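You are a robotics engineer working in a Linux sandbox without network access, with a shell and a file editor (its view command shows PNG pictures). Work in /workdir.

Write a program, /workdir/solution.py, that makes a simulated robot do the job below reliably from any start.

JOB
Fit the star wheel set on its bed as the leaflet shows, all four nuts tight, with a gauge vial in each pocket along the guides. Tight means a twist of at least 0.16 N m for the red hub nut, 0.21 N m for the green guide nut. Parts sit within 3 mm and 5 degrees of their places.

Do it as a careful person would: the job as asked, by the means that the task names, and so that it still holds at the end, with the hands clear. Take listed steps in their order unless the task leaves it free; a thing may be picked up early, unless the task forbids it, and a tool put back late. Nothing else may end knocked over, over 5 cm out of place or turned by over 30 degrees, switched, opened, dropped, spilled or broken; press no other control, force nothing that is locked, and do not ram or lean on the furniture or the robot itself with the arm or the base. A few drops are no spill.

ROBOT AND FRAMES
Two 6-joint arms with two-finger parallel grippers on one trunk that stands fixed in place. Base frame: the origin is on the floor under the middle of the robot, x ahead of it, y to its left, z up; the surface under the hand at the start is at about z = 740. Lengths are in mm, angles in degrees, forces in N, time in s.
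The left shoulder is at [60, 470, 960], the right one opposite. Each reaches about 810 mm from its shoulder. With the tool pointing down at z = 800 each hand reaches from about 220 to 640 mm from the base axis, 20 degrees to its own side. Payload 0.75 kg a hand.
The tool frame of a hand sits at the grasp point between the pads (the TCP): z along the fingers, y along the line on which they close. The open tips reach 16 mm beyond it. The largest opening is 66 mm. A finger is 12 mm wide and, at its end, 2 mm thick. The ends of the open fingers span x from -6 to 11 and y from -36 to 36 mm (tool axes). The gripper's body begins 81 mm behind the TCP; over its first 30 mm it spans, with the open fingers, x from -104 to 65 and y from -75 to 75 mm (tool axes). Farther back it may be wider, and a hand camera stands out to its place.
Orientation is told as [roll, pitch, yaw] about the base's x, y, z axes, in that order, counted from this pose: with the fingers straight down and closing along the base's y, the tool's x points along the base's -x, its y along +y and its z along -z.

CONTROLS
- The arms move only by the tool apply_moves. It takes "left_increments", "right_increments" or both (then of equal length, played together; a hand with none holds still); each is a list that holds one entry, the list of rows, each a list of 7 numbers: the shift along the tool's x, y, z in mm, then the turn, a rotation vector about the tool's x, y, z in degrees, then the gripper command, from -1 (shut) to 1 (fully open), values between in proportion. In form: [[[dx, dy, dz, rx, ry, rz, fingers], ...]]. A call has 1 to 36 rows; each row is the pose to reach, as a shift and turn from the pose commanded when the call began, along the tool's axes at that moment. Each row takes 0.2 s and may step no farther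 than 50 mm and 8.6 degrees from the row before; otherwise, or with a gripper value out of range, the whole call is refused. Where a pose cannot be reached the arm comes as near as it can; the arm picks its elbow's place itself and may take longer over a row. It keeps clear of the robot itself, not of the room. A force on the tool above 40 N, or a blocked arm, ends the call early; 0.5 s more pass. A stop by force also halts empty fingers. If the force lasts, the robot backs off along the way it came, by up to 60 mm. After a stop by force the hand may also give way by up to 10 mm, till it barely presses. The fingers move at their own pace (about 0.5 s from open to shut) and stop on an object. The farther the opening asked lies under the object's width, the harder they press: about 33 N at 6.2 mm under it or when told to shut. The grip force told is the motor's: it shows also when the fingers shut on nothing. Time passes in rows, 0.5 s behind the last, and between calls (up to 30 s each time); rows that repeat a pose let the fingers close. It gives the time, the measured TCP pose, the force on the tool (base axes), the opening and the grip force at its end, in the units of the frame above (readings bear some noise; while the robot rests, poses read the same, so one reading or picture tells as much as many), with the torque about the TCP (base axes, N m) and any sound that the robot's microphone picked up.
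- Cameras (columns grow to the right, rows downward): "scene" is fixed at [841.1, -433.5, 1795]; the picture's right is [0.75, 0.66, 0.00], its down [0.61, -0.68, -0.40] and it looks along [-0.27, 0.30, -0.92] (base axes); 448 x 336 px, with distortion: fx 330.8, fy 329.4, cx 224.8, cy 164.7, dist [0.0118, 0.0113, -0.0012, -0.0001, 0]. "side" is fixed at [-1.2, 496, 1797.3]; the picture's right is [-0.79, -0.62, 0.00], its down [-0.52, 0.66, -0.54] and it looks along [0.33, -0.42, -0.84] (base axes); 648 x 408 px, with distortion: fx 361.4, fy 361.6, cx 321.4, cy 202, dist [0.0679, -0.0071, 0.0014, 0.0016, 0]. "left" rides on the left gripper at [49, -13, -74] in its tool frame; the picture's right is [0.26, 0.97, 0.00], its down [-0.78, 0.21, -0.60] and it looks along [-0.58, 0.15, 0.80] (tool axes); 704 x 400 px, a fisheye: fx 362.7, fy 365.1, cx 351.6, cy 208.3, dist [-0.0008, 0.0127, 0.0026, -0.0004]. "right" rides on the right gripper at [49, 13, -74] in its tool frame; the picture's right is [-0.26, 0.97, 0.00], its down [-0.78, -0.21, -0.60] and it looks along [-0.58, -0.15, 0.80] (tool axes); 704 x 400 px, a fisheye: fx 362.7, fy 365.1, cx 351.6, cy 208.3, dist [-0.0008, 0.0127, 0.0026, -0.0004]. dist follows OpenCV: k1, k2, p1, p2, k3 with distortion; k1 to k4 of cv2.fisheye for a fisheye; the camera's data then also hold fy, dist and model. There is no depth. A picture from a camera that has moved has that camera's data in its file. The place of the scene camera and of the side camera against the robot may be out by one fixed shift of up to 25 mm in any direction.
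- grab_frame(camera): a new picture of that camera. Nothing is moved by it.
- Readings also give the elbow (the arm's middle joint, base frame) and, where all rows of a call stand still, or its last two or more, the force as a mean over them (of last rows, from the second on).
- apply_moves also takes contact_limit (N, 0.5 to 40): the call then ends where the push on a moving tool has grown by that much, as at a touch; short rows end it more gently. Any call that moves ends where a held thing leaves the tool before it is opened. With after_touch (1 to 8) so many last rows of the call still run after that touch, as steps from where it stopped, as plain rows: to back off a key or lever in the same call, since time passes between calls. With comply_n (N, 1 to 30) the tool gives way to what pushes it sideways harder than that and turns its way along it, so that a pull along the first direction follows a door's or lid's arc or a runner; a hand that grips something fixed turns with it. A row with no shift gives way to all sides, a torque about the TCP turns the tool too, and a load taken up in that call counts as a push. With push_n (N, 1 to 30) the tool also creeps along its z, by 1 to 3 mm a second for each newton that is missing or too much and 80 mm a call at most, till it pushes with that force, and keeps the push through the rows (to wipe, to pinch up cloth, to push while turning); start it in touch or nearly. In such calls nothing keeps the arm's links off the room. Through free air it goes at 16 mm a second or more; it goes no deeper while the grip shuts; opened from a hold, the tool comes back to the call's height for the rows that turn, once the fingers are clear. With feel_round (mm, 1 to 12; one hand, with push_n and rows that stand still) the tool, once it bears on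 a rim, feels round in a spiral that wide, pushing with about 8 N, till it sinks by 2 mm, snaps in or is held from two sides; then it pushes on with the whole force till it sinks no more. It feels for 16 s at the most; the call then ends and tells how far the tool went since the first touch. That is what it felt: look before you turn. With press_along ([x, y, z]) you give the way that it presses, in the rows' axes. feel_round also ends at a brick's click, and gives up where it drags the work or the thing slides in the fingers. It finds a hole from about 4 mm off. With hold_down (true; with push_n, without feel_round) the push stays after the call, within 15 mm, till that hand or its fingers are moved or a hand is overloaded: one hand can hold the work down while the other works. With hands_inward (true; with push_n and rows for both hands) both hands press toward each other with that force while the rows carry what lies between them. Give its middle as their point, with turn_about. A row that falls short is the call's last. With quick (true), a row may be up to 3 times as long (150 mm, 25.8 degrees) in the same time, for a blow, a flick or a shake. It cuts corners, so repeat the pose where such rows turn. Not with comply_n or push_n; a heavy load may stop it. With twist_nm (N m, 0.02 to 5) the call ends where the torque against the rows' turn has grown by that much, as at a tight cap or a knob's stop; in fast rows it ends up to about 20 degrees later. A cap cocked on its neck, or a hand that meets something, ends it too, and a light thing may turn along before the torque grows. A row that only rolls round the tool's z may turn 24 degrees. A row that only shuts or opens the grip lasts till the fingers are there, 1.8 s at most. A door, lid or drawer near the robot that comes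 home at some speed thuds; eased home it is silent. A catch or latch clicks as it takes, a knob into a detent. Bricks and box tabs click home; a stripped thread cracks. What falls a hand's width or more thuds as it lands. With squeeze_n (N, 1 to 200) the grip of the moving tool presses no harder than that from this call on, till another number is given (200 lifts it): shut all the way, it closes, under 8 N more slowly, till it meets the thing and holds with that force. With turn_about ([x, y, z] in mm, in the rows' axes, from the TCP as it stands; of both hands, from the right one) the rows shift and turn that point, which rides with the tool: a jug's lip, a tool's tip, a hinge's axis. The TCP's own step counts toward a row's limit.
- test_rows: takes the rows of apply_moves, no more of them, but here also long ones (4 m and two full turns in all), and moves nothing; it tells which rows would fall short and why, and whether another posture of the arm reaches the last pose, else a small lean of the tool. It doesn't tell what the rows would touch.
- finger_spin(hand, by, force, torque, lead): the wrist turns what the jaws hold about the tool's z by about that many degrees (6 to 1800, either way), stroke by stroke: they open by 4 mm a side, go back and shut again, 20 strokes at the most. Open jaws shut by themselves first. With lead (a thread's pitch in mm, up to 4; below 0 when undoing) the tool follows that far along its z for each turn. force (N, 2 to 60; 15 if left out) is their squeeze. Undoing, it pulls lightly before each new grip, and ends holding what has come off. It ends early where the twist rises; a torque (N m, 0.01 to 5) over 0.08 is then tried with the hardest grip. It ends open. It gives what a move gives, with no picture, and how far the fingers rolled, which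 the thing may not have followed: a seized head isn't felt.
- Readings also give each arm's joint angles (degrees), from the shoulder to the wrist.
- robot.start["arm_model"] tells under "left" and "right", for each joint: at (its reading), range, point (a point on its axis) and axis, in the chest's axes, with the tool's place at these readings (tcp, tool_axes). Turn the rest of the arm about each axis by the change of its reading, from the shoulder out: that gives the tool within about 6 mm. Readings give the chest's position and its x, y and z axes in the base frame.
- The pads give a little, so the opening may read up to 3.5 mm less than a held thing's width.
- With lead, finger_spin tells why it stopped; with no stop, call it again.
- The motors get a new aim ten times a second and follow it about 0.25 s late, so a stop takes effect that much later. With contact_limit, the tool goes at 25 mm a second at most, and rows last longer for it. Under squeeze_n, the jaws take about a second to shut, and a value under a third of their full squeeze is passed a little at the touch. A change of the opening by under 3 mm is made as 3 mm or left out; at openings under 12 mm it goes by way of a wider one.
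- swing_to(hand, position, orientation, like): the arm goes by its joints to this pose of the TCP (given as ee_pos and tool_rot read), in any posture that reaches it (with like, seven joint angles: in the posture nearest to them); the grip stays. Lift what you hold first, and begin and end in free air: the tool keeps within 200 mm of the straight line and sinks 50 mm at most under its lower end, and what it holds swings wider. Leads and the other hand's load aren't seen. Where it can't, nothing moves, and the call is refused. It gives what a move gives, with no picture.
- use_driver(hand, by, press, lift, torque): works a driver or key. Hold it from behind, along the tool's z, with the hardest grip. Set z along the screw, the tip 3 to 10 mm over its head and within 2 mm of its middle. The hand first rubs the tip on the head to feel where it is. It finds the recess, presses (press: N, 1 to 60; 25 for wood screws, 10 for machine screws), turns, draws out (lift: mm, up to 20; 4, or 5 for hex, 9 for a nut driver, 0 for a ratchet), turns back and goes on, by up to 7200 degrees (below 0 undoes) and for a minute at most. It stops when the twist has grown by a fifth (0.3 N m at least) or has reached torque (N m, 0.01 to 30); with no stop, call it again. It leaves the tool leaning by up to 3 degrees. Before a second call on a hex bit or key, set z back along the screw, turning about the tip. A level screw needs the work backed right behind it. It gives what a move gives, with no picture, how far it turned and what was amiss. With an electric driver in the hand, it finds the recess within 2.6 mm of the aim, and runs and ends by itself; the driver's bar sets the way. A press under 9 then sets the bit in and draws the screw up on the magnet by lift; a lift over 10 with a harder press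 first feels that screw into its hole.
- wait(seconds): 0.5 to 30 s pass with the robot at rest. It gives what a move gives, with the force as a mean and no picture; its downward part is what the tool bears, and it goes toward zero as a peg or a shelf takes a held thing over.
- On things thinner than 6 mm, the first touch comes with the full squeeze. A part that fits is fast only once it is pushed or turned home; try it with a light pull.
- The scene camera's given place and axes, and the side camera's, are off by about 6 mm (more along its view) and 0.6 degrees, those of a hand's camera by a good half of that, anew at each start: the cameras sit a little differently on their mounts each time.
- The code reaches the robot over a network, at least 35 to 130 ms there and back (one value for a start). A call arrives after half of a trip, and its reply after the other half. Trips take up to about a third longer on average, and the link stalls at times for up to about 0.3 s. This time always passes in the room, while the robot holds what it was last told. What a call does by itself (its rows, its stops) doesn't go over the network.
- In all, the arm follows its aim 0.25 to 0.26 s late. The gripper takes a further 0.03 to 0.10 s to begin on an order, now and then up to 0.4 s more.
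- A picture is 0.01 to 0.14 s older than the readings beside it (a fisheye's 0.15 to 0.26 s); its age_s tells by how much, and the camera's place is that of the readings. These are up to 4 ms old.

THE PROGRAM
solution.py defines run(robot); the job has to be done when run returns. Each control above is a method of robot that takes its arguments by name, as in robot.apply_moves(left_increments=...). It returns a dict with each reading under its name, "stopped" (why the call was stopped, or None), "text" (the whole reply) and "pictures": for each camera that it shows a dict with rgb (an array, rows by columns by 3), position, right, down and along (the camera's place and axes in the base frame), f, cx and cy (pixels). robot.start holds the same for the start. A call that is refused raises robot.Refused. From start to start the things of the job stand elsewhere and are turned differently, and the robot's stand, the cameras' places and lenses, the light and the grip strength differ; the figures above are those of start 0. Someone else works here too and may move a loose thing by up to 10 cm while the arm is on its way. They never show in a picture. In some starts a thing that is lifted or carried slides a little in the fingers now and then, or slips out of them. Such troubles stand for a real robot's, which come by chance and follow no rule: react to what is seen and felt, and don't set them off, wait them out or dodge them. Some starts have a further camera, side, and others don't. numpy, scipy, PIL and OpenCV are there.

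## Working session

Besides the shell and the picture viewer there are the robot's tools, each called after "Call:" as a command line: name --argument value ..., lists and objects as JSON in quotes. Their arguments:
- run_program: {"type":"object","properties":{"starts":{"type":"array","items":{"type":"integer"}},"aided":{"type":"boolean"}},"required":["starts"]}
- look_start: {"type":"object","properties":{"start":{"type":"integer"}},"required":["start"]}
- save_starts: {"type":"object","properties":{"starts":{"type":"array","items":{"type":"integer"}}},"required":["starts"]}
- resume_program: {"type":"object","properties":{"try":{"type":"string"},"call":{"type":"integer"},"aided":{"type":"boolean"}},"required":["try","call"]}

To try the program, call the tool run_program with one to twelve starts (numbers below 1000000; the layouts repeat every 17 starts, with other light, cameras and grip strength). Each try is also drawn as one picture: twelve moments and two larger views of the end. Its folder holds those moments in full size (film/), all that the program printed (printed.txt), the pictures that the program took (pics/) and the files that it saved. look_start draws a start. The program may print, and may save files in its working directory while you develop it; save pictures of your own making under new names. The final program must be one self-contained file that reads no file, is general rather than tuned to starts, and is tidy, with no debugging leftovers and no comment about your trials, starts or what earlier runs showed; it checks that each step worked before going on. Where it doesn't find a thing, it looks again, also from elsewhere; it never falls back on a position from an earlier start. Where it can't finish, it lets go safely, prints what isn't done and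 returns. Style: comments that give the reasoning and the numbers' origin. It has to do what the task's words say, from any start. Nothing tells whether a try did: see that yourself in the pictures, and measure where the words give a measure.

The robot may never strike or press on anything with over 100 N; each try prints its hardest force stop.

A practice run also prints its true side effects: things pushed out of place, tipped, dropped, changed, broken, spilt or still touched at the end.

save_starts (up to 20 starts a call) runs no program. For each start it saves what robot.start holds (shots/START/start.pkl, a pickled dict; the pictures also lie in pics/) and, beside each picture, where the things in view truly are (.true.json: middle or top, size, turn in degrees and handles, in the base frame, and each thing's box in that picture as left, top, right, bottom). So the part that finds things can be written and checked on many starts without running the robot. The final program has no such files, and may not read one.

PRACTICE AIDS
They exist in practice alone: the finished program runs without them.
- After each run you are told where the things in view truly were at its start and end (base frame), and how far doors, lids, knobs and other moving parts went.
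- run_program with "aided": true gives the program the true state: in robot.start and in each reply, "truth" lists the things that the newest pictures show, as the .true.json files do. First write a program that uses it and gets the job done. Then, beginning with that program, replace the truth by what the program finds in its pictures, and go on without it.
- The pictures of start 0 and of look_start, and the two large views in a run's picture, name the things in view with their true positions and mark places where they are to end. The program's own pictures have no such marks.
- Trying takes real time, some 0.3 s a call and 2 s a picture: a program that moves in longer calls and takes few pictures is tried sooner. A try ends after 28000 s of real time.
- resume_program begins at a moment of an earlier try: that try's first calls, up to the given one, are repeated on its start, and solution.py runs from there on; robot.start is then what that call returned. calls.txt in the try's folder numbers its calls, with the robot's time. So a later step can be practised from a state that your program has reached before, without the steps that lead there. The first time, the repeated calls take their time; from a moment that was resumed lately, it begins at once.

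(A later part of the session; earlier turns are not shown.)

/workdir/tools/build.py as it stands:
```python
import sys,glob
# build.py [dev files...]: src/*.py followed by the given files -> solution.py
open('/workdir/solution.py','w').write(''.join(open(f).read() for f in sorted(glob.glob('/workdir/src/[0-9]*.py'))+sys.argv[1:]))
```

```bash
cd /workdir; python tools/build.py; cp solution.py old/src_only_049.py; ls; ls start0 start0/pics; ls runs | tail -30; ls /tmp/*.py | head -80; cat src/40_parts.py src/85_seats.py
```

```text
dev
old
pics
runs
shots
solution.py
src
start0
tools
view
start0:
pics

start0/pics:
000_left.json
000_left.png
000_right.json
000_right.png
000_scene.json
000_scene.png
000_side.json
000_side.png
042_start55
042_start57
042_start60
042_start64
042_start66
044_start103
044_start105
044_start106
044_start107
044_start108
044_start111
044_start112
044_start114
044_start115
044_start116
044_start117
044_start118
045_start1
045_start2
045_start4
045_start44
045_start50
045_start55
045_start59
045_start60
045_start7
046_start103
047_start103
048_start103
049_start103
/tmp/e.py
/tmp/e1.py
/tmp/e2.py
/tmp/e3.py
/tmp/e4.py
/tmp/rg.py
/tmp/t1.py
/tmp/t2.py
/tmp/t3.py
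/tmp/tw.py
/tmp/tw2.py
/tmp/tw3.py
/tmp/wl.py


# ---------------------------------------------------------------------------------------------
# The set and the hand.  All sizes are measured on them in pictures of the hand cameras.
# ---------------------------------------------------------------------------------------------

TABLE = 740.0
WALLS = 640.0  # they stand this far to the left and to the right of the robot's middle
# The bed's frame lies on the plate under the shaft, x toward the middle post.
PLATE, PLATE_ENDS = 12.0, (-80.2, 114.6)  # its thickness, and from where to where it goes along x
POSTS = [88 * heading(angle) for angle in (0, 90, -90)]
POST_TOP, SHAFT_TOP = 60.0, 72.0
BED = Shape(Solid(box(*PLATE_ENDS, -120, 120), [(1, 0.6 - PLATE), (1, -0.6)]),
            Solid(box(-1, 1, -1, 1), [(7, 0), (7, 47.6), (4.3, 55)]),
            lathe([(3.5, 55), (3.5, SHAFT_TOP)]),
            *(lathe(profile, at=post[:2]) for post in POSTS
              for profile in ([(10, 0), (10, 12)], [(4, 12), (4, 42.3)], [(3.5, 42.3), (3.5, POST_TOP)])))


def wheel_shape():
    """A disc of radius 64 with eight pockets of radius 16 on radius 58, a boss and a square hole."""
    lip = math.degrees(math.acos((64 ** 2 + 58 ** 2 - 16 ** 2) / (2 * 64 * 58)))
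    mouth = math.degrees(math.acos((16 ** 2 + 58 ** 2 - 64 ** 2) / (2 * 16 * 58)))
    outline = []
    for angle in np.arange(22.5, 360, 45):
        outline += [arc(64, angle - 45 + lip, angle - lip, count=4)[:-1],
                    arc(16, angle + 180 + mouth, angle + 180 - mouth, 58 * heading(angle)[:2], 15)[:-1]]
    square = [box(-7.4, 7.4, -7.4, 7.4)]
    return Shape(Solid(np.vstack(outline), [(1, 0), (1, 10)], square), Solid(arc(22), [(1, 10), (1, 22)], square))


def nut_shape(radius, bevel):
    """A knob with six lobes, the first along x, on a round foot; its top is bevelled from a height."""
    outline = arc(1, count=72) * (1 + 0.07 * np.cos(np.arange(72) * np.pi / 6))[:, None]
    return Shape(lathe([(10.6, 0), (10.6, 8.1)]), lathe([(6.9, 26), (6.9, 26.2)]),
                 Solid(outline, [(radius - 1.4, 8.1), (radius, 9.8), (radius, bevel), (radius - 1.8, 26)]))


WHEEL = wheel_shape()
GUIDE = Shape(Solid(np.vstack([arc(100, -99, 99, count=60), arc(74, 99, -99, count=60)]), [(1, 0), (1, 10)],
                    [arc(4.5, middle=post[:2], count=24) for post in POSTS]))
COLLAR = Shape(lathe([(21, 0), (21, 12)], bore=10.7))
SPACER = Shape(lathe([(9.5, 0), (10, 1), (10, 11), (9.5, 12)], bore=4.5))
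RED_NUT, GREEN_NUT = nut_shape(20.2, 24.2), nut_shape(13.7, 22.6)
VIAL = Shape(lathe([(14, 0), (15, 1.5), (15, 42), (13.6, 48.7), (8.4, 52.7), (8.4, 58.5)]), lathe([(9.8, 58.5), (9.8, 62)]))

# Cuts through a finger from its root to its tip: z, then x from and to, then y from and to,
# counted outward from half the opening.
FINGER = np.array([(-81, -29, 14, 9, 24), (-67, -29, 26.5, 7.8, 22.7), (-60, -27, 30, 7.1, 22.6), (-53, -25, 29.5, 6.5, 22.4),
                   (-46, -22.6, 25, 5.8, 22.4), (-38, -19.9, 19.8, 5.1, 22.4), (15.3, -1.7, 8.3, 0.25, 2)])
# The corners of the gripper's body, as the task gives them, and of the wrist behind it.
HAND_CORNERS = np.vstack([level(box(-104, 65, -75, 75), -81), level(box(-104, 65, -75, 75), -130), level(box(-45, 45, -45, 45), -245)])


def finger_rings(opening, side):
    return np.array([level(box(x0, x1, *sorted(side * (opening / 2 + np.array([y0, y1])))), z) for z, x0, x1, y0, y1 in FINGER])


class Fingers:
    """The fingers as a shape: the outlines of their wedges, and what they hide."""

    def __init__(self, opening):
        edges = np.vstack([wall(finger_rings(opening, side)[-2:], 0.5) for side in (-1, 1)])
        self.opening, self.edges, self.sharp = opening, edges[edges[:, 2] > -30], False

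    contours = Shape.contours

    def hides(self, eye, points):
        x, y, z = np.linspace(points, eye, 80).T
        x0, x1, y0, y1 = (np.interp(z, FINGER[:, 0], column) for column in FINGER.T[1:])
        aside = np.abs(y) - self.opening / 2
        # A held part sinks into the pads by up to a millimetre.
        return ((z < FINGER[-1, 0]) & (x > x0 + 0.3) & (x < x1 - 0.3) & (aside > y0 + 1) & (aside < y1 - 0.3)).any(1)


def finger_mask(view, tool, opening):
    """The pixels that the fingers cover, the tool's pose being given in the camera."""
    mask = np.zeros(view.blind.shape, np.uint8)
    for side in (-1, 1):
        rings = finger_rings(opening, side)
        rings = np.concatenate([rings[:-2], np.linspace(rings[-2], rings[-1], 8)])
        for pair in zip(rings, rings[1:]):
            rim = np.linspace(pair, np.roll(pair, 1, 1), 5).reshape(-1, 3)
            cv2.fillConvexPoly(mask, cv2.convexHull(np.round(view.pixels(moved(tool, rim))).astype(np.int32)), 1)
    return cv2.dilate(mask, cv2.getStructuringElement(cv2.MORPH_ELLIPSE, (7, 7))) > 0


def seats():
    """The seats in the leaflet's order; within one of its steps the farthest comes first."""
    def seat(name, kind, at, z, top, loose=0, tilts=(0,)):
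        return Seat(name, KINDS[kind], pose((*at[:2], z)), top - z, loose, tilts)

    hub, posts = 0 * Z, list(zip(("middle", "left", "right"), POSTS))
    return [
        seat("the collar", "collar", hub, 0, SHAFT_TOP, 10),
        seat("the lower guide", "guide", hub, 12, POST_TOP, 10),
        seat("the lower wheel", "wheel", hub, 12, SHAFT_TOP, 10),
        *(seat(f"the {name} spacer", "spacer", at, 22, POST_TOP, 33, (0, 4, 8, 12, 16)) for name, at in posts),
        seat("the upper guide", "guide", hub, 34, POST_TOP, 10),
        seat("the upper wheel", "wheel", hub, 34, SHAFT_TOP, 5),
        *(seat(f"the {name} green nut", "green nut", at, 51.5, POST_TOP, 3, (0, 4, 8)) for name, at in posts),
        seat("the red nut", "red nut", hub, 64, SHAFT_TOP),
        *(seat(f"the vial at {angle} degrees", "vial", 58 * heading(angle), 0, 44, 17) for angle in (22.5, -22.5, 67.5, -67.5))]
```

View /workdir/start0/pics/000_scene.png

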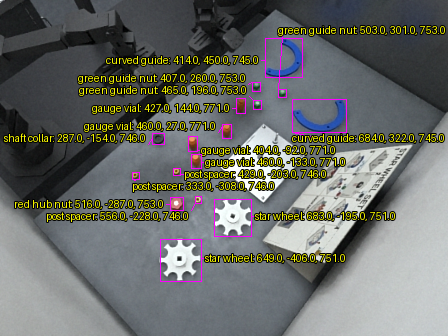

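```bash
cd /workdir; ls view pics old | head -120; ls runs | head -20
```

```text
old:
94_tightening_044.py
src1
src_029
src_031
src_036
src_039
src_041
src_only_043.py
src_only_049.py

pics:

view:
a.png
b.png
dry.txt
g0.png
g3.png
sheet.png
002_start1
003_start0
004_start0
005_start0
006_start0
007_start0
008_start0
009_start1
009_start2
009_start3
010_start1
012_start0
013_start0
014_start0
015_start0
016_start0
017_start0
018_start0
019_start1
020_start17
```

```bash
cd /workdir; ls runs/002_start1 runs/002_start1/pics | head -50; ls runs/003_start0/pics | head -30; cat tools/v.py; ls /tmp/*.png | head -100
```

```text
runs/002_start1:
pics

runs/002_start1/pics:
000_left.json
000_left.png
000_right.json
000_right.png
000_scene.json
000_scene.png
000_side.json
000_side.png
000_left.json
000_left.png
000_right.json
000_right.png
000_scene.json
000_scene.png
000_side.json
000_side.png
import sys,cv2,numpy as np
# usage: v.py out scale cols files...  (hand pictures are turned upright)
out,sc,cols=sys.argv[1],float(sys.argv[2]),int(sys.argv[3])
ims=[]
for f in sys.argv[4:]:
    crop=None
    if '@' in f: f,c=f.split('@'); crop=[int(x) for x in c.split(',')]
    im=cv2.imread(f)
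    if im.shape[:2]==(400,704): im=im[::-1,::-1]
    if crop: im=im[crop[1]:crop[3],crop[0]:crop[2]]
    im=cv2.resize(im,None,fx=sc,fy=sc,interpolation=cv2.INTER_CUBIC).copy()
    cv2.putText(im,f.split('/')[-1],(5,15),0,0.5,(0,255,255),1)
    ims.append(im)
h=max(i.shape[0] for i in ims); w=max(i.shape[1] for i in ims)
ims=[cv2.copyMakeBorder(i,0,h-i.shape[0],0,w-i.shape[1],0) for i in ims]
while len(ims)%cols: ims.append(ims[0]*0)
cv2.imwrite(out,np.vstack([np.hstack(ims[i:i+cols]) for i in range(0,len(ims),cols)]))
/tmp/a.png
```

```bash
cd /workdir; ls runs/044_start105 | head -40; ls runs/044_start105/pics | wc -l; ls runs/044_start105/pics | head -20; ls runs/044_start105/film; tail -5 runs/044_start105/calls.txt; grep -n "TIGHT\|THREAD" runs/044_start105/out.txt | cut -c1-200 | head -40
```

```text
calls.txt
ck_on10_816.txt
ck_on11_966.txt
ck_on8_510.txt
ck_on9_660.txt
ck_s0_76.txt
ck_s10_770.txt
ck_s11_927.txt
ck_s12_1069.txt
ck_s13_1115.txt
ck_s14_1165.txt
ck_s15_1210.txt
ck_s16_1253.txt
ck_s1_125.txt
ck_s2_173.txt
ck_s3_218.txt
ck_s4_264.txt
ck_s5_335.txt
ck_s6_381.txt
ck_s7_418.txt
ck_s8_463.txt
ck_s9_621.txt
film
film.png
fits.pkl
moves.pkl
out.txt
pics
printed.txt
s0004.jpg
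s0007.jpg
s0010.jpg
s0013.jpg
s0016.jpg
s0019.jpg
s0023.jpg
s0026.jpg
s0029.jpg
s0032.jpg
s0035.jpg
554
000_left.json
000_left.png
000_right.json
000_right.png
000_scene.json
000_scene.png
005_left.json
005_left.png
009_left.json
009_left.png
012_left.json
012_left.png
016_left.json
016_left.png
020_left.json
020_left.png
023_left.json
023_left.png
028_right.json
028_right.png
00_0s.png
01_63s.png
02_139s.png
03_215s.png
04_333s.png
05_515s.png
06_790s.png
07_976s.png
08_1209s.png
09_1498s.png
10_2059s.png
11_2293s.png
1254 2287.4 s swing_to
1255 2289.3 s swing_to
1256 2290.5 s wait
1257 2290.6 s grab_frame
1258 2293.3 s swing_to
33:THREAD n94 t156 the collar entry 72.0 r T0 g45 (564,26) L45 a-0 h0 c0.1 q[63, 54, -2, 17]
69:THREAD n145 t221 the lower guide entry 48.0 l T0 g26 (564,26) L26 a15 h0 c0.0 q[58, 53, 14, 46]
101:THREAD n191 t281 the lower wheel entry 60.0 r T0 g38 (564,26) L38 a-0 h0 c0.1 q[64, 44, -2, 33]
132:THREAD n235 t343 the middle spacer entry 38.0 r T0 g57 (652,25) L57 a-1 h24 c5.3 q[71, 34, -7, 16]
165:THREAD n309 t453 the left spacer entry 38.0 l T0 g18 (565,114) L18 a-1 h0 c0.0 q[54, 57, 3, 52]
196:THREAD n359 t515 the right spacer entry 38.0 r T0 g19 (563,-62) L19 a-1 h0 c0.0 q[61, 42, -2, 56]
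223:THREAD n399 t568 the upper guide entry 26.0 l T0 g19 (564,26) L19 a14 h0 c0.0 q[63, 37, 9, 64]
247:THREAD n439 t622 the upper wheel entry 38.0 r T0 g38 (564,26) L38 a-15 h0 c0.1 q[63, 40, -19, 40]
275:THREAD n484 t680 the middle green nut entry 8.5 l T0 g50 (652,25) L50 a1 h0 c0.1 q[64, 41, 5, 27]
292:TIGHT n512 green nut left stance (12, 54) [-37.6 63.4 44.8 4.1 19.2 -0.7] (803.0, -36.0)
309:TIGHT n590 green nut left stance (9, 49) [-37.6 65.7 38.7 3.8 28.1 -0.7] (796.0, -41.0)
323:  TIGHTENED t1001 green nut short of stop -16
331:THREAD n644 t1028 the left green nut entry 8.5 l T0 g18 (565,114) L18 a-1 h0 c0.0 q[51, 54, 3, 58]
346:TIGHT n662 green nut left stance (12, 36) [-35.9 41.7 78.2 3.6 25.5 -0.5] (803.0, -36.0)
363:TIGHT n739 green nut left stance (9, 36) [-35.9 41.9 79.2 3.6 24.2 -0.6] (796.0, -40.0)
377:  TIGHTENED t1333 green nut short of stop -19
385:THREAD n790 t1360 the right green nut entry 8.5 l T0 g50 (563,-62) L50 a-1 h0 c0.0 q[62, 46, 1, 24]
402:TIGHT n819 green nut right stance (12, 36) [40.1 46.9 68.1 -2.1 27.4 -0.8] (803.0, 132.0)
419:TIGHT n896 green nut right stance (9, 36) [40.1 46.9 69.4 -1.9 26.1 -0.9] (796.0, 125.0)
433:  TIGHTENED t1690 green nut short of stop -26
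441:THREAD n948 t1717 the red nut entry 8.0 l T0 g32 (564,26) L32 a-1 h0 c0.0 q[54, 51, 3, 44]
456:TIGHT n968 red nut left stance (12, 36) [-42.0 51.9 55.8 3.3 37.6 -0.1] (816.0, -161.0)
473:TIGHT n1047 red nut left stance (9, 36) [-42.0 51.6 57.6 3.3 36.1 -0.1] (809.0, -161.0)
483:  TIGHTENED t2034 red nut short of stop -1
491:THREAD n1088 t2060 the vial at 22.5 degrees entry 44.0 l T0 g37 (618,48) L37 a-14 h0 c0.1 q[61, 43, -11, 42]
522:THREAD n1137 t2124 the vial at -22.5 degrees entry 44.0 r T0 g42 (618,4) L42 a7 h0 c0.7 q[67, 34, 8, 36]
554:THREAD n1188 t2187 the vial at 67.5 degrees entry 44.0 l T0 g25 (587,80) L25 a-0 h0 c0.0 q[56, 49, 2, 51]
581:THREAD n1228 t2245 the vial at -67.5 degrees entry 44.0 r T0 g31 (586,-28) L31 a2 h0 c0.0 q[60, 43, 0, 44]
```

```bash
cd /workdir; ls runs/044_start105/pics | grep png | awk 'NR%14==0' | tr '\n' ' '; python tools/v.py /tmp/a.png 0.5 4 $(ls runs/044_start105/pics/*.png | sed -n 3,26p)
```

```text
042_right.png 099_right.png 1063_left.png 1137_left.png 1197_right.png 1248_left.png 1307_right.png 164_left.png 232_right.png 288_right.png 356_left.png 418_right.png 486_right.png 549_right.png 623_left.png 707_left.png 778_left.png 862_right.png 929_right.png 
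```

View /tmp/a.png

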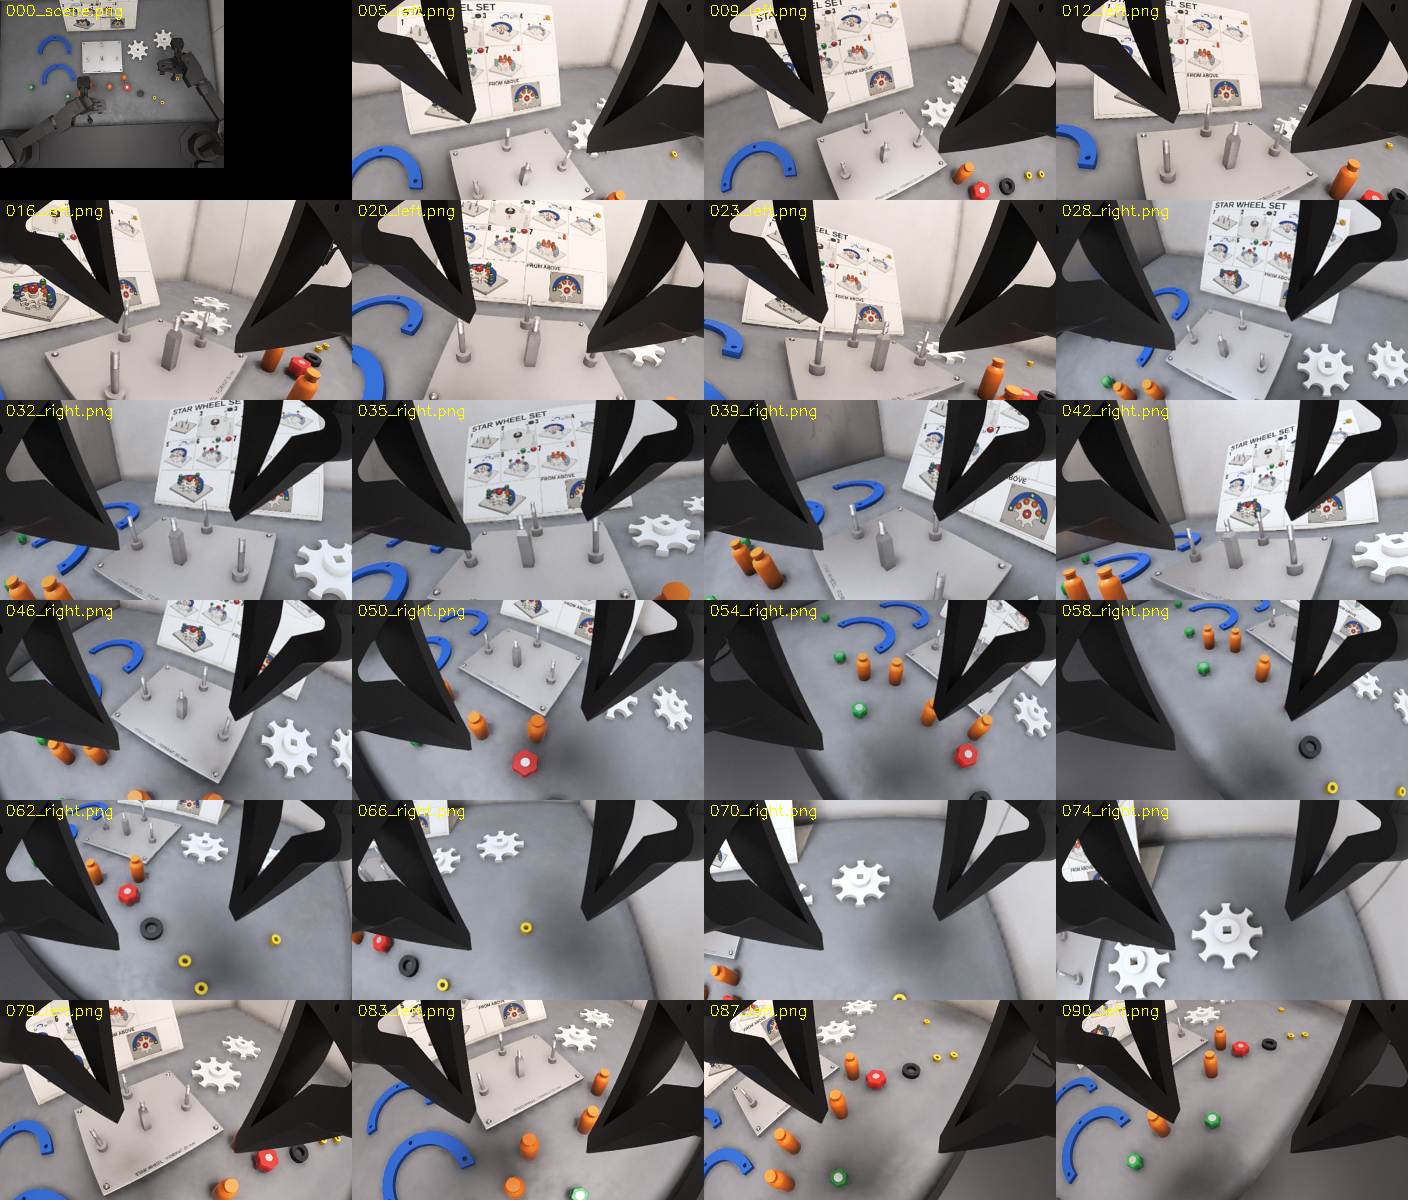

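```bash
cd /workdir; P=runs/044_start105/pics; python tools/v.py /tmp/a.png 2.6 2 $P/020_left.png@190,0,470,200 $P/028_right.png@260,0,540,200 $P/035_right.png@210,40,490,240 $P/016_left.png@0,60,280,260
```

```text
(no output)
```

View /tmp/a.png

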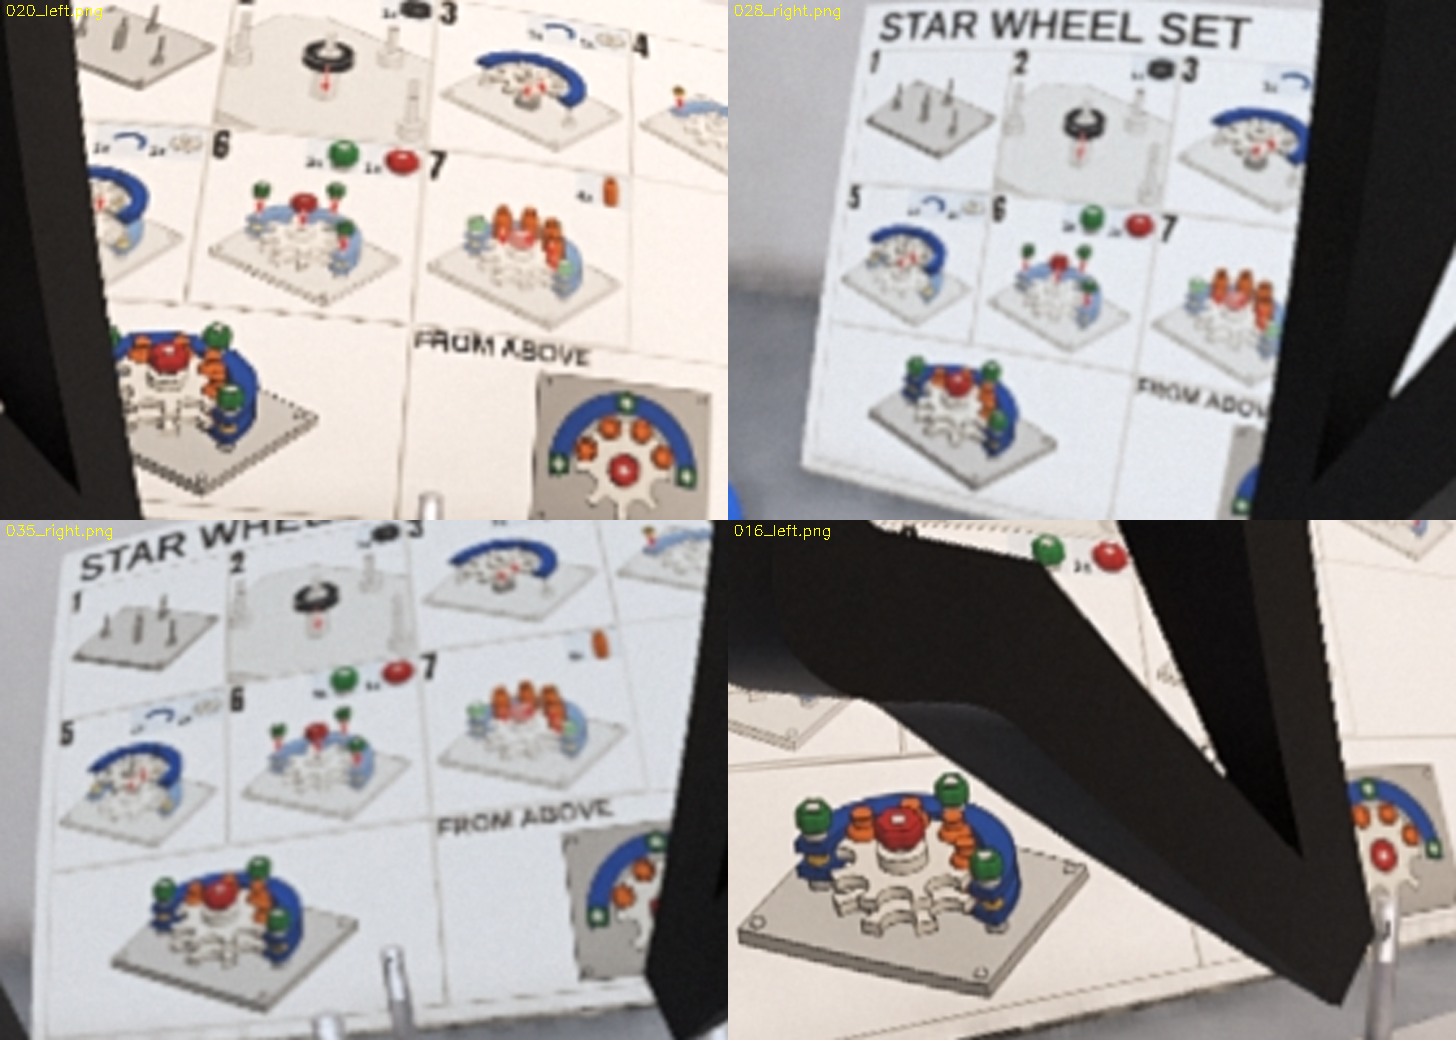

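```bash
cd /workdir; sed -n 286,490p runs/044_start105/out.txt | grep -v "^ *fit\|^ *obs" | cut -c1-170 | sed -n 1,210p | awk 'NR<=40 || NR>=165'; cat dev/spy.py | tail -70
```

```text
       > rel [-0.8 -0.1 2.5] tilt [0.0 0.2] top 2.5 TRUE [-1.0 -1.0 1.5] 0
  LET GO
   look 509 bed 0.75 n113 x1 [0.1 0.2 -0.8 0.1 0.0 0.1] | wheel 0.87 n128 x3 | guide 0.70 n82 x1 | guide 0.88 n404 x4 | greenN 0.88 n206 x0 [-1.0 -0.7 1.6 0.0 -0.1 -0.1] 
  INSPECT [-0.2 0.1 0.7 -0.0 -0.1]
  SEATED t713 the middle green nut ([651.0, 30.0, 816.0], [803.0, 829.0], -36.0, 0)
checkpoint on8 510
TIGHT n512 green nut left stance (12, 54) [-37.6 63.4 44.8 4.1 19.2 -0.7] (803.0, -36.0)
  L1 n515 t720 (803.0, -36.0) h 7.7 ye 0 [-38.9 0.5 45.6] 
  L0 n518 t724 (803.0, -36.0) h 7.9 ye -0 [-20.0 0.3 -2.2] 
  L0 n523 t740 (803.0, -152.0) h 7.6 ye -3 [-15.6 0.3 3.8] 
  L0 n528 t757 (803.0, 57.0) h 7.1 ye -0 [-17.9 1.0 1.4] 
  L0 n534 t777 (802.0, -138.0) h 6.4 ye -2 [-18.5 -0.2 -1.6] 
  L0 n539 t792 (801.0, 30.0) h 5.7 ye 2 [-19.9 0.8 -5.3] 
  L0 n544 t808 (801.0, -149.0) h 5.1 ye -0 [-15.6 -0.3 2.1] 
  L0 n549 t822 (800.0, 29.0) h 4.5 ye -2 [-17.2 -0.4 1.1] 
  L0 n554 t838 (799.0, -145.0) h 3.9 ye -0 [-16.7 0.4 -0.1] 
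  L0 n559 t852 (799.0, 31.0) h 3.2 ye 1 [-16.4 -0.1 1.6] 
  L0 n564 t867 (798.0, -146.0) h 2.6 ye -1 [-16.7 -1.1 0.8] 
  L0 n569 t882 (797.0, 26.0) h 2.0 ye -2 [-19.0 0.0 -1.5] 
  L0 n574 t897 (797.0, -152.0) h 1.3 ye -2 [-17.8 0.7 1.8] 
  L0 n579 t912 (796.0, 28.0) h 0.6 ye -0 [-19.9 -0.9 -8.0] 
  L0 n584 t928 (796.0, -39.0) h 0.5 ye -0 [-18.8 0.1 -1.9] 
  L0 n589 t943 (796.0, -41.0) h 0.5 ye 0 [-18.2 -0.1 -1.3] 
TIGHT n590 green nut left stance (9, 49) [-37.6 65.7 38.7 3.8 28.1 -0.7] (796.0, -41.0)
  L1 n593 t948 (796.0, -41.0) h 0.5 ye -1 [-41.0 -0.4 43.5] 
  EMB [10.0 0.7 0.2] a-4 ph0 y-41 w34.8 f-10 q66.0,-5,28
     shut [10.8 -0.0 0.7] a-4 ph1 y-40 w24.9 f-6 q66.1,-5,28
     end [11.3 -0.4 2.6] a-20 ph6 y-51 w25.3 f-6 q66.3,-62,27
  L1 n602 t966 (796.0, -51.0) h 0.4 ye -1 [-38.0 -0.6 44.7] 
  EMB [10.1 0.7 -0.1] a-4 ph-10 y-51 w34.4 f-9 q66.0,-5,28
     shut [11.4 -0.5 1.0] a-4 ph-10 y-51 w26.2 f-9 q66.3,-5,28
     end [11.2 -0.5 3.9] a-21 ph5 y-52 w25.3 f4 q66.1,-62,27
  L1 n611 t983 (796.0, -52.0) h 0.4 ye -1 [-38.5 -0.4 46.3] greenN 0.47 n266 x3 [0.7 -0.3 0.6 -0.1 -0.1 7.7]
  EMB [9.5 -0.3 0.3] a-4 ph-11 y-52 w34.4 f-10 q65.7,-5,28
     shut [10.4 -0.4 0.3] a-4 ph-11 y-52 w26.6 f-9 q66.0,-5,28
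     end [11.0 -0.3 2.9] a-20 ph5 y-52 w25.3 f2 q66.1,-60,26
  L1 n620 t1001 (796.0, -52.0) h 0.4 ye -1 [-38.1 -1.5 45.8] greenN 0.50 n251 x1 [1.3 -1.1 1.4 -0.0 -0.0 -3.5]
  TIGHTENED t1001 green nut short of stop -16
checkpoint s9 621
   look 625 bed 0.79 n257 x0 [0.6 -0.1 0.4 -0.1 -0.1 0.0] | greenN 0.86 n182 x0 [-0.3 -0.1 1.0 -0.0 0.0 -0.9] | greenN 0.86 n183 x6 [-0.3 0.0 1.1 -0.0 0.0 -19.7] | greenN
       > rel [-1.6 -0.3 1.6] tilt [0.7 0.1] top 1.6 TRUE [-0.2 -0.4 0.0] 0
  LET GO
   look 965 bed 0.84 n191 x0 [0.1 -0.1 -0.5 -0.0 0.0 0.0] | wheel 0.59 n129 x3 [1.2 -0.9 -2.4 0.0 0.0 -0.0] | greenN 0.81 n163 x0 | greenN 0.80 n201 x1 [0.2 -2.5 4.5 0.0 
  INSPECT [-0.1 -0.2 0.5 -0.0 -0.1]
  SEATED t1737 the red nut ([564.0, 30.0, 829.0], [816.0, 842.0], -161.0, 0)
checkpoint on11 966
TIGHT n968 red nut left stance (12, 36) [-42.0 51.9 55.8 3.3 37.6 -0.1] (816.0, -161.0)
  L1 n971 t1744 (816.0, -161.0) h 7.7 ye -1 [-49.6 -1.2 37.3] 
  L0 n974 t1747 (816.0, -161.0) h 7.9 ye -1 [-24.2 0.7 -1.4] 
  L0 n979 t1765 (816.0, 78.0) h 7.6 ye -2 [-25.4 -0.1 -1.3] 
  L0 n985 t1785 (815.0, -64.0) h 7.2 ye -0 [-24.6 0.4 2.8] 
  L0 n991 t1805 (814.0, 93.0) h 6.5 ye -1 [-23.9 0.0 -0.4] 
  L0 n996 t1822 (814.0, -96.0) h 5.9 ye -1 [-24.5 -0.7 0.9] 
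  L0 n1001 t1839 (813.0, 85.0) h 5.3 ye -1 [-25.4 0.0 0.1] 
  L0 n1006 t1856 (812.0, -95.0) h 4.7 ye -1 [-24.4 -0.8 -0.2] 
  L0 n1011 t1873 (812.0, 84.0) h 4.1 ye -1 [-25.0 -0.3 0.5] 
  L0 n1016 t1890 (811.0, -93.0) h 3.5 ye -1 [-23.3 0.0 1.3] 
  L0 n1021 t1906 (811.0, 84.0) h 2.9 ye -0 [-26.2 -0.2 0.2] 
  L0 n1026 t1923 (810.0, -93.0) h 2.3 ye -1 [-24.8 -0.6 -0.6] 
  L0 n1031 t1940 (809.0, 86.0) h 1.6 ye -0 [-24.2 -0.1 0.4] 
  L0 n1036 t1957 (809.0, -96.0) h 1.0 ye -1 [-24.2 0.0 1.5] 
  L0 n1041 t1973 (809.0, -156.0) h 0.7 ye -1 [-23.4 -0.6 2.2] 
  L0 n1046 t1989 (809.0, -161.0) h 0.8 ye -0 [-25.5 1.0 0.3] 
TIGHT n1047 red nut left stance (9, 36) [-42.0 51.6 57.6 3.3 36.1 -0.1] (809.0, -161.0)
  L1 n1050 t1994 (809.0, -161.0) h 0.8 ye -1 [-47.6 0.3 45.0] 
  EMB [8.4 0.8 -0.2] a-6 ph7 y-161 w48.1 f-8 q51.3,-5,35
     shut [9.8 0.6 -1.1] a-6 ph6 y-161 w38.2 f-5 q51.8,-5,36
     end [13.1 0.4 3.1] a-29 ph28 y-162 w42.0 f6 q52.0,-62,33
  L1 n1059 t2014 (808.0, -162.0) h 0.8 ye 0 [-48.5 -0.2 43.8] 
  EMB [9.3 -1.4 0.4] a-7 ph6 y-162 w48.1 f-7 q51.6,-5,36
     shut [10.3 0.5 1.3] a-6 ph5 y-162 w38.0 f-13 q51.7,-4,36
     end [13.1 0.3 5.8] a-29 ph29 y-162 w42.0 f0 q51.8,-63,34
  L1 n1068 t2034 (808.0, -162.0) h 0.8 ye 0 [-48.5 -0.5 44.5] 
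  TIGHTENED t2034 red nut short of stop -1
checkpoint s12 1069
   look 1073 bed 0.77 n402 x1 [0.6 0.7 0.1 0.1 -0.1 0.1] | vial 0.80 n170 x0 [0.0 -0.4 -1.0 -0.0 -0.0 -0.0]
TAKE n1073 t2040 vial cost 0.4 p0.3 l T0 g38 (443,-98) L38 a-4 h0 c0.0 q[57, 55, -2, 32] -> l T0 g38 (618,48) L38 a-14 h0 c0.1 q[61, 45, -13, 41]
   look 1078 vial 0.84 n172 x1 [-0.4 1.2 0.4 0.0 0.0 0.0]
   look 1081 vial 0.76 n265 x1 [0.1 0.2 0.5 -0.2 -0.0 0.0]
   look 1088 vial* 0.65 n292 x8 [0.4 -1.5 -0.1 -1.4 -1.3 0.0]
  hold err [1.2 -0.1 0.3] [1.4 0.9 0.1] w 18.2 truth ([442.0, -96.0, 879.0], [847.0, 910.0], -75.0, 2)
def rel(arm):
    W=G['W']; p=arm.held; seat=G['seat']
    if p is None or seat is None: return ''
    T=inverse(W.bed.pose()@seat.place)@p.pose()
    if length(T[:2,3])>30: return ''
    a=azimuth_of(arm.tool.pose())-yaw_of(W.bed.pose()); R=about(2,-a)
    return f'rel {r1(R@T[:3,3])} tilt {r1((R@T[:3,2])[:2]*57.3)}'+(f' yaw {wrap(yaw_of(T),p.kind.period):.1f}' if p.kind.name in('guide','wheel') else '')
def _played(s,r,*a,**k):
    x=rel(s)
    if x: say(f'     n{s.robot.n}',x,'lag %.2f'%(s.command-s.read)[1],'q1 %.1f'%s.read[1],'f',r1(s.force),'w',s.opening)
_wrap(Arm,'play',lambda *a,**k:flush(),_played)
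_wrap(Arm,'_swing',lambda *a,**k:flush())
def _take(s,route): flush(); say(f'TAKE n{s.world.robot.n} t{s.world.robot.t:.0f} {route.part.kind.name} cost {route.cost:.1f} p{route.prices[route.hold]:.1f}',desc(route.origin,route.hold),'->',desc(route.target,route.hold))
def _taken(s,r,route):
    flush(); arm,grasp,way=route.origin.best(route.hold); p=route.part; A=inverse(p.local); B=grasp; R=about(2,-azimuth_of(B))
    say('  hold err',r1(R@(moved(A,PAD)-moved(B,PAD))),r1(R@gap(A,B)[3:]),'w',arm.opening,'truth',tnear(s.world,p))
_wrap(Handling,'take',_take,_taken)
_wrap(Handling,'relay',lambda s,route:say(f'PUT n{s.world.robot.n} t{s.world.robot.t:.0f}',desc(route.target,route.hold)))
def _thread(s,H,route,seat): flush(); G['seat']=seat; say(f'THREAD n{H.world.robot.n} t{H.world.robot.t:.0f} {seat.name} entry {seat.entry:.1f}',desc(route.goal,route.hold))
def trel(s):
    W=G['W']; t=tnear(W,s.part)
    if not t or s.part.kind.name=='guide': return ''
    hub=np.array([614.4 if W.bed.pose()[0,3]>590 else 564.4,30.2,752]); d=np.array(t[0])-hub-s.seat.place[:3,3]-s.part.kind.height/2*Z
    return 'TRUE '+r1(about(2,-azimuth_of(s.arm.tool.pose()))@d)+' %s'%t[3]
def _threaded(s,r): flush(); G['seat']=None; say('  LET GO')
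_wrap(Threading,'__init__',_thread); _wrap(Threading,'run',None,_threaded)
_wrap(Threading,'look',None,lambda s,r,give:(flush(),say('       >',rel(s.arm),'top %.1f'%s.height(),trel(s))))
_call0=Arm._call
def _call(s,c,**k):
    before=s.read.copy()
    try: _call0(s,c,**k)
    finally:
        t=s.robot.last.get('text','')
        if 'out of reach' in t or 'short' in t: say('  SHORT',s.robot.n,[l for l in t.split('\n') if 'reach' in l or 'short' in l])
        if G.get('moves') is not None: pickle.dump((s.robot.n,s.side,before,s.read,s.command,s.held and s.held.kind.name,s.force,s.torque,s.opening,G['seat'] is not None),G['moves']); G['moves'].flush()
Arm._call=_call
G['moves']=open('moves.pkl','wb'); G['fits']=open('fits.pkl','wb')
def tr(W,p):
    t=tnear(W,p); return (t[1][0],t[2]) if t else (0,0)
def w2(T):
    arm=T.arm; a=azimuth_of(arm.tool.pose()); y=tr(T.world,T.nut)[1]
    return f"{r1(T.offset())} a{wrap(a-T.azimuth):.0f} ph{wrap(y-a,60):.0f} y{y:.0f} w{arm.opening} f{(about(2,-a)@arm.force)[0]:.0f} q{arm.read[1]:.1f},{arm.read[3]:.0f},{arm.read[4]:.0f}"
def _tlook(s,r,tool):
    G['log']=[x for x in G['log'] if 'N ' in x and float(x.split()[1])<.6][-1:]; x=' '.join(G['log']); G['log']=[]
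    if s.offset()[2]>30: G['snap'](*G['view'])
    G['view']=None; b=tr(s.world,s.nut); say(f'  L{int(s.offset()[2]>30)} n{s.world.robot.n} t{s.world.robot.t:.0f} {b} h {s.height():.1f} ye {wrap(yaw_of(s.nut.pose())-b[1]-30,60):.0f} {r1(s.offset())} {x}')
_wrap(Tightening,'look',None,_tlook)
_wrap(Tightening,'take_stance',None,lambda s,r,*a:say(f'TIGHT n{s.world.robot.n} {s.nut.kind.name} {s.arm.side} stance',s.stance,r1(s.arm.reading_for(s.tool(s.stance[0]))),tr(s.world,s.nut)))
_wrap(Tightening,'embrace',None,lambda s,r,g:say('  EMB',w2(s)))
_wrap(Tightening,'twist',None,lambda s,r,*a:say('     sound',r))
_wrap(Tightening,'wrench',lambda s:G.update(hard=1),lambda s,r:(G.update(hard=0),say('     wrench',r,w2(s))))
_wrap(Arm,'follow',None,lambda s,r,*p,**k:G.get("hard") and abs(s.command-s.read)[0]>2 and say('     press',w2(G['T']),'F',r1(about(2,-G['T'].azimuth)@s.force),'lag %.1f'%(s.command-s.read)[0]))
_wrap(Tightening,'run',lambda s:G.update(T=s,y0=tr(s.world,s.nut)[1]),lambda s,r:(G.update(T=None),say(f'  TIGHTENED t{s.world.robot.t:.0f} {s.nut.kind.name} short of stop {wrap(tr(s.world,s.nut)[1]-G["y0"]):.0f}')))
_wrap(Arm,'set_grip',lambda s,o,**k:G.get('T') and s.grip==0 and say('     end',w2(G['T'])),lambda s,r,o,**k:G.get('T') and o==0 and say('     shut',w2(G['T'])))

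@contextmanager
def reported():
    try: yield
    except Trouble as e:
        flush(); G['seat']=None; G['T']=None; say('TROUBLE',G['W'].robot.n,e); print('n%d'%G['W'].robot.n,e)
_wrap(World,'lose',lambda s,t:t.kind.name!='collar' and G['log'].append('LOSE '+t.kind.name) if not G.get('spot') else None)
def _spotted(s,r,arm,view):
    G['spot']=False; new=[t for t in s.world.things if t not in G['had']]
    G['log']=G['log'][:G['nlog']]+[f'NEW {t.kind.name} {r1(t.pose()[:2,3])} {yaw_of(t.pose()):.0f} T{tilt_of(t.pose()):.0f} mid {r1(moved(t.pose(),t.kind.height/2*Z))} {tnear(s.world,t)}' for t in new]; _keep(arm)
_wrap(Survey,'spot',lambda s,a,v:G.update(spot=True,had=list(s.world.things),nlog=len(G['log'])),_spotted)
_wrap(Job,'get_bearings',None,lambda s,r:(flush(),say('BEARINGS t%.0f'%s.world.robot.t,len(s.world.things),r1(s.world.bed.pose()[:3,3]),'%.1f'%yaw_of(s.world.bed.pose()),[r1(a.joints.offsets) for a in s.world.arms]),checkpoint(s.world,'s0')))
_wrap(Job,'inspect',None,lambda s,r,p,seat,h:(flush(),say('  INSPECT',r1(gap(p.local,seat.place)[:5]))))
_wrap(Job,'check_seat',None,lambda s,r,p,seat:(flush(),say('  SEATED t%.0f'%s.world.robot.t,seat.name,tnear(s.world,p)),'nut' in seat.name and checkpoint(s.world,'on%d'%[x.name for x in seats()].index(seat.name))))
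_wrap(Job,'complete',None,lambda s,r,seat:r and checkpoint(s.world,'s%d'%(1+[x.name for x in seats()].index(seat.name))))
_wrap(Job,'review',None,lambda s,r:(flush(),say('REVIEW',[x.name for x in r])))
```

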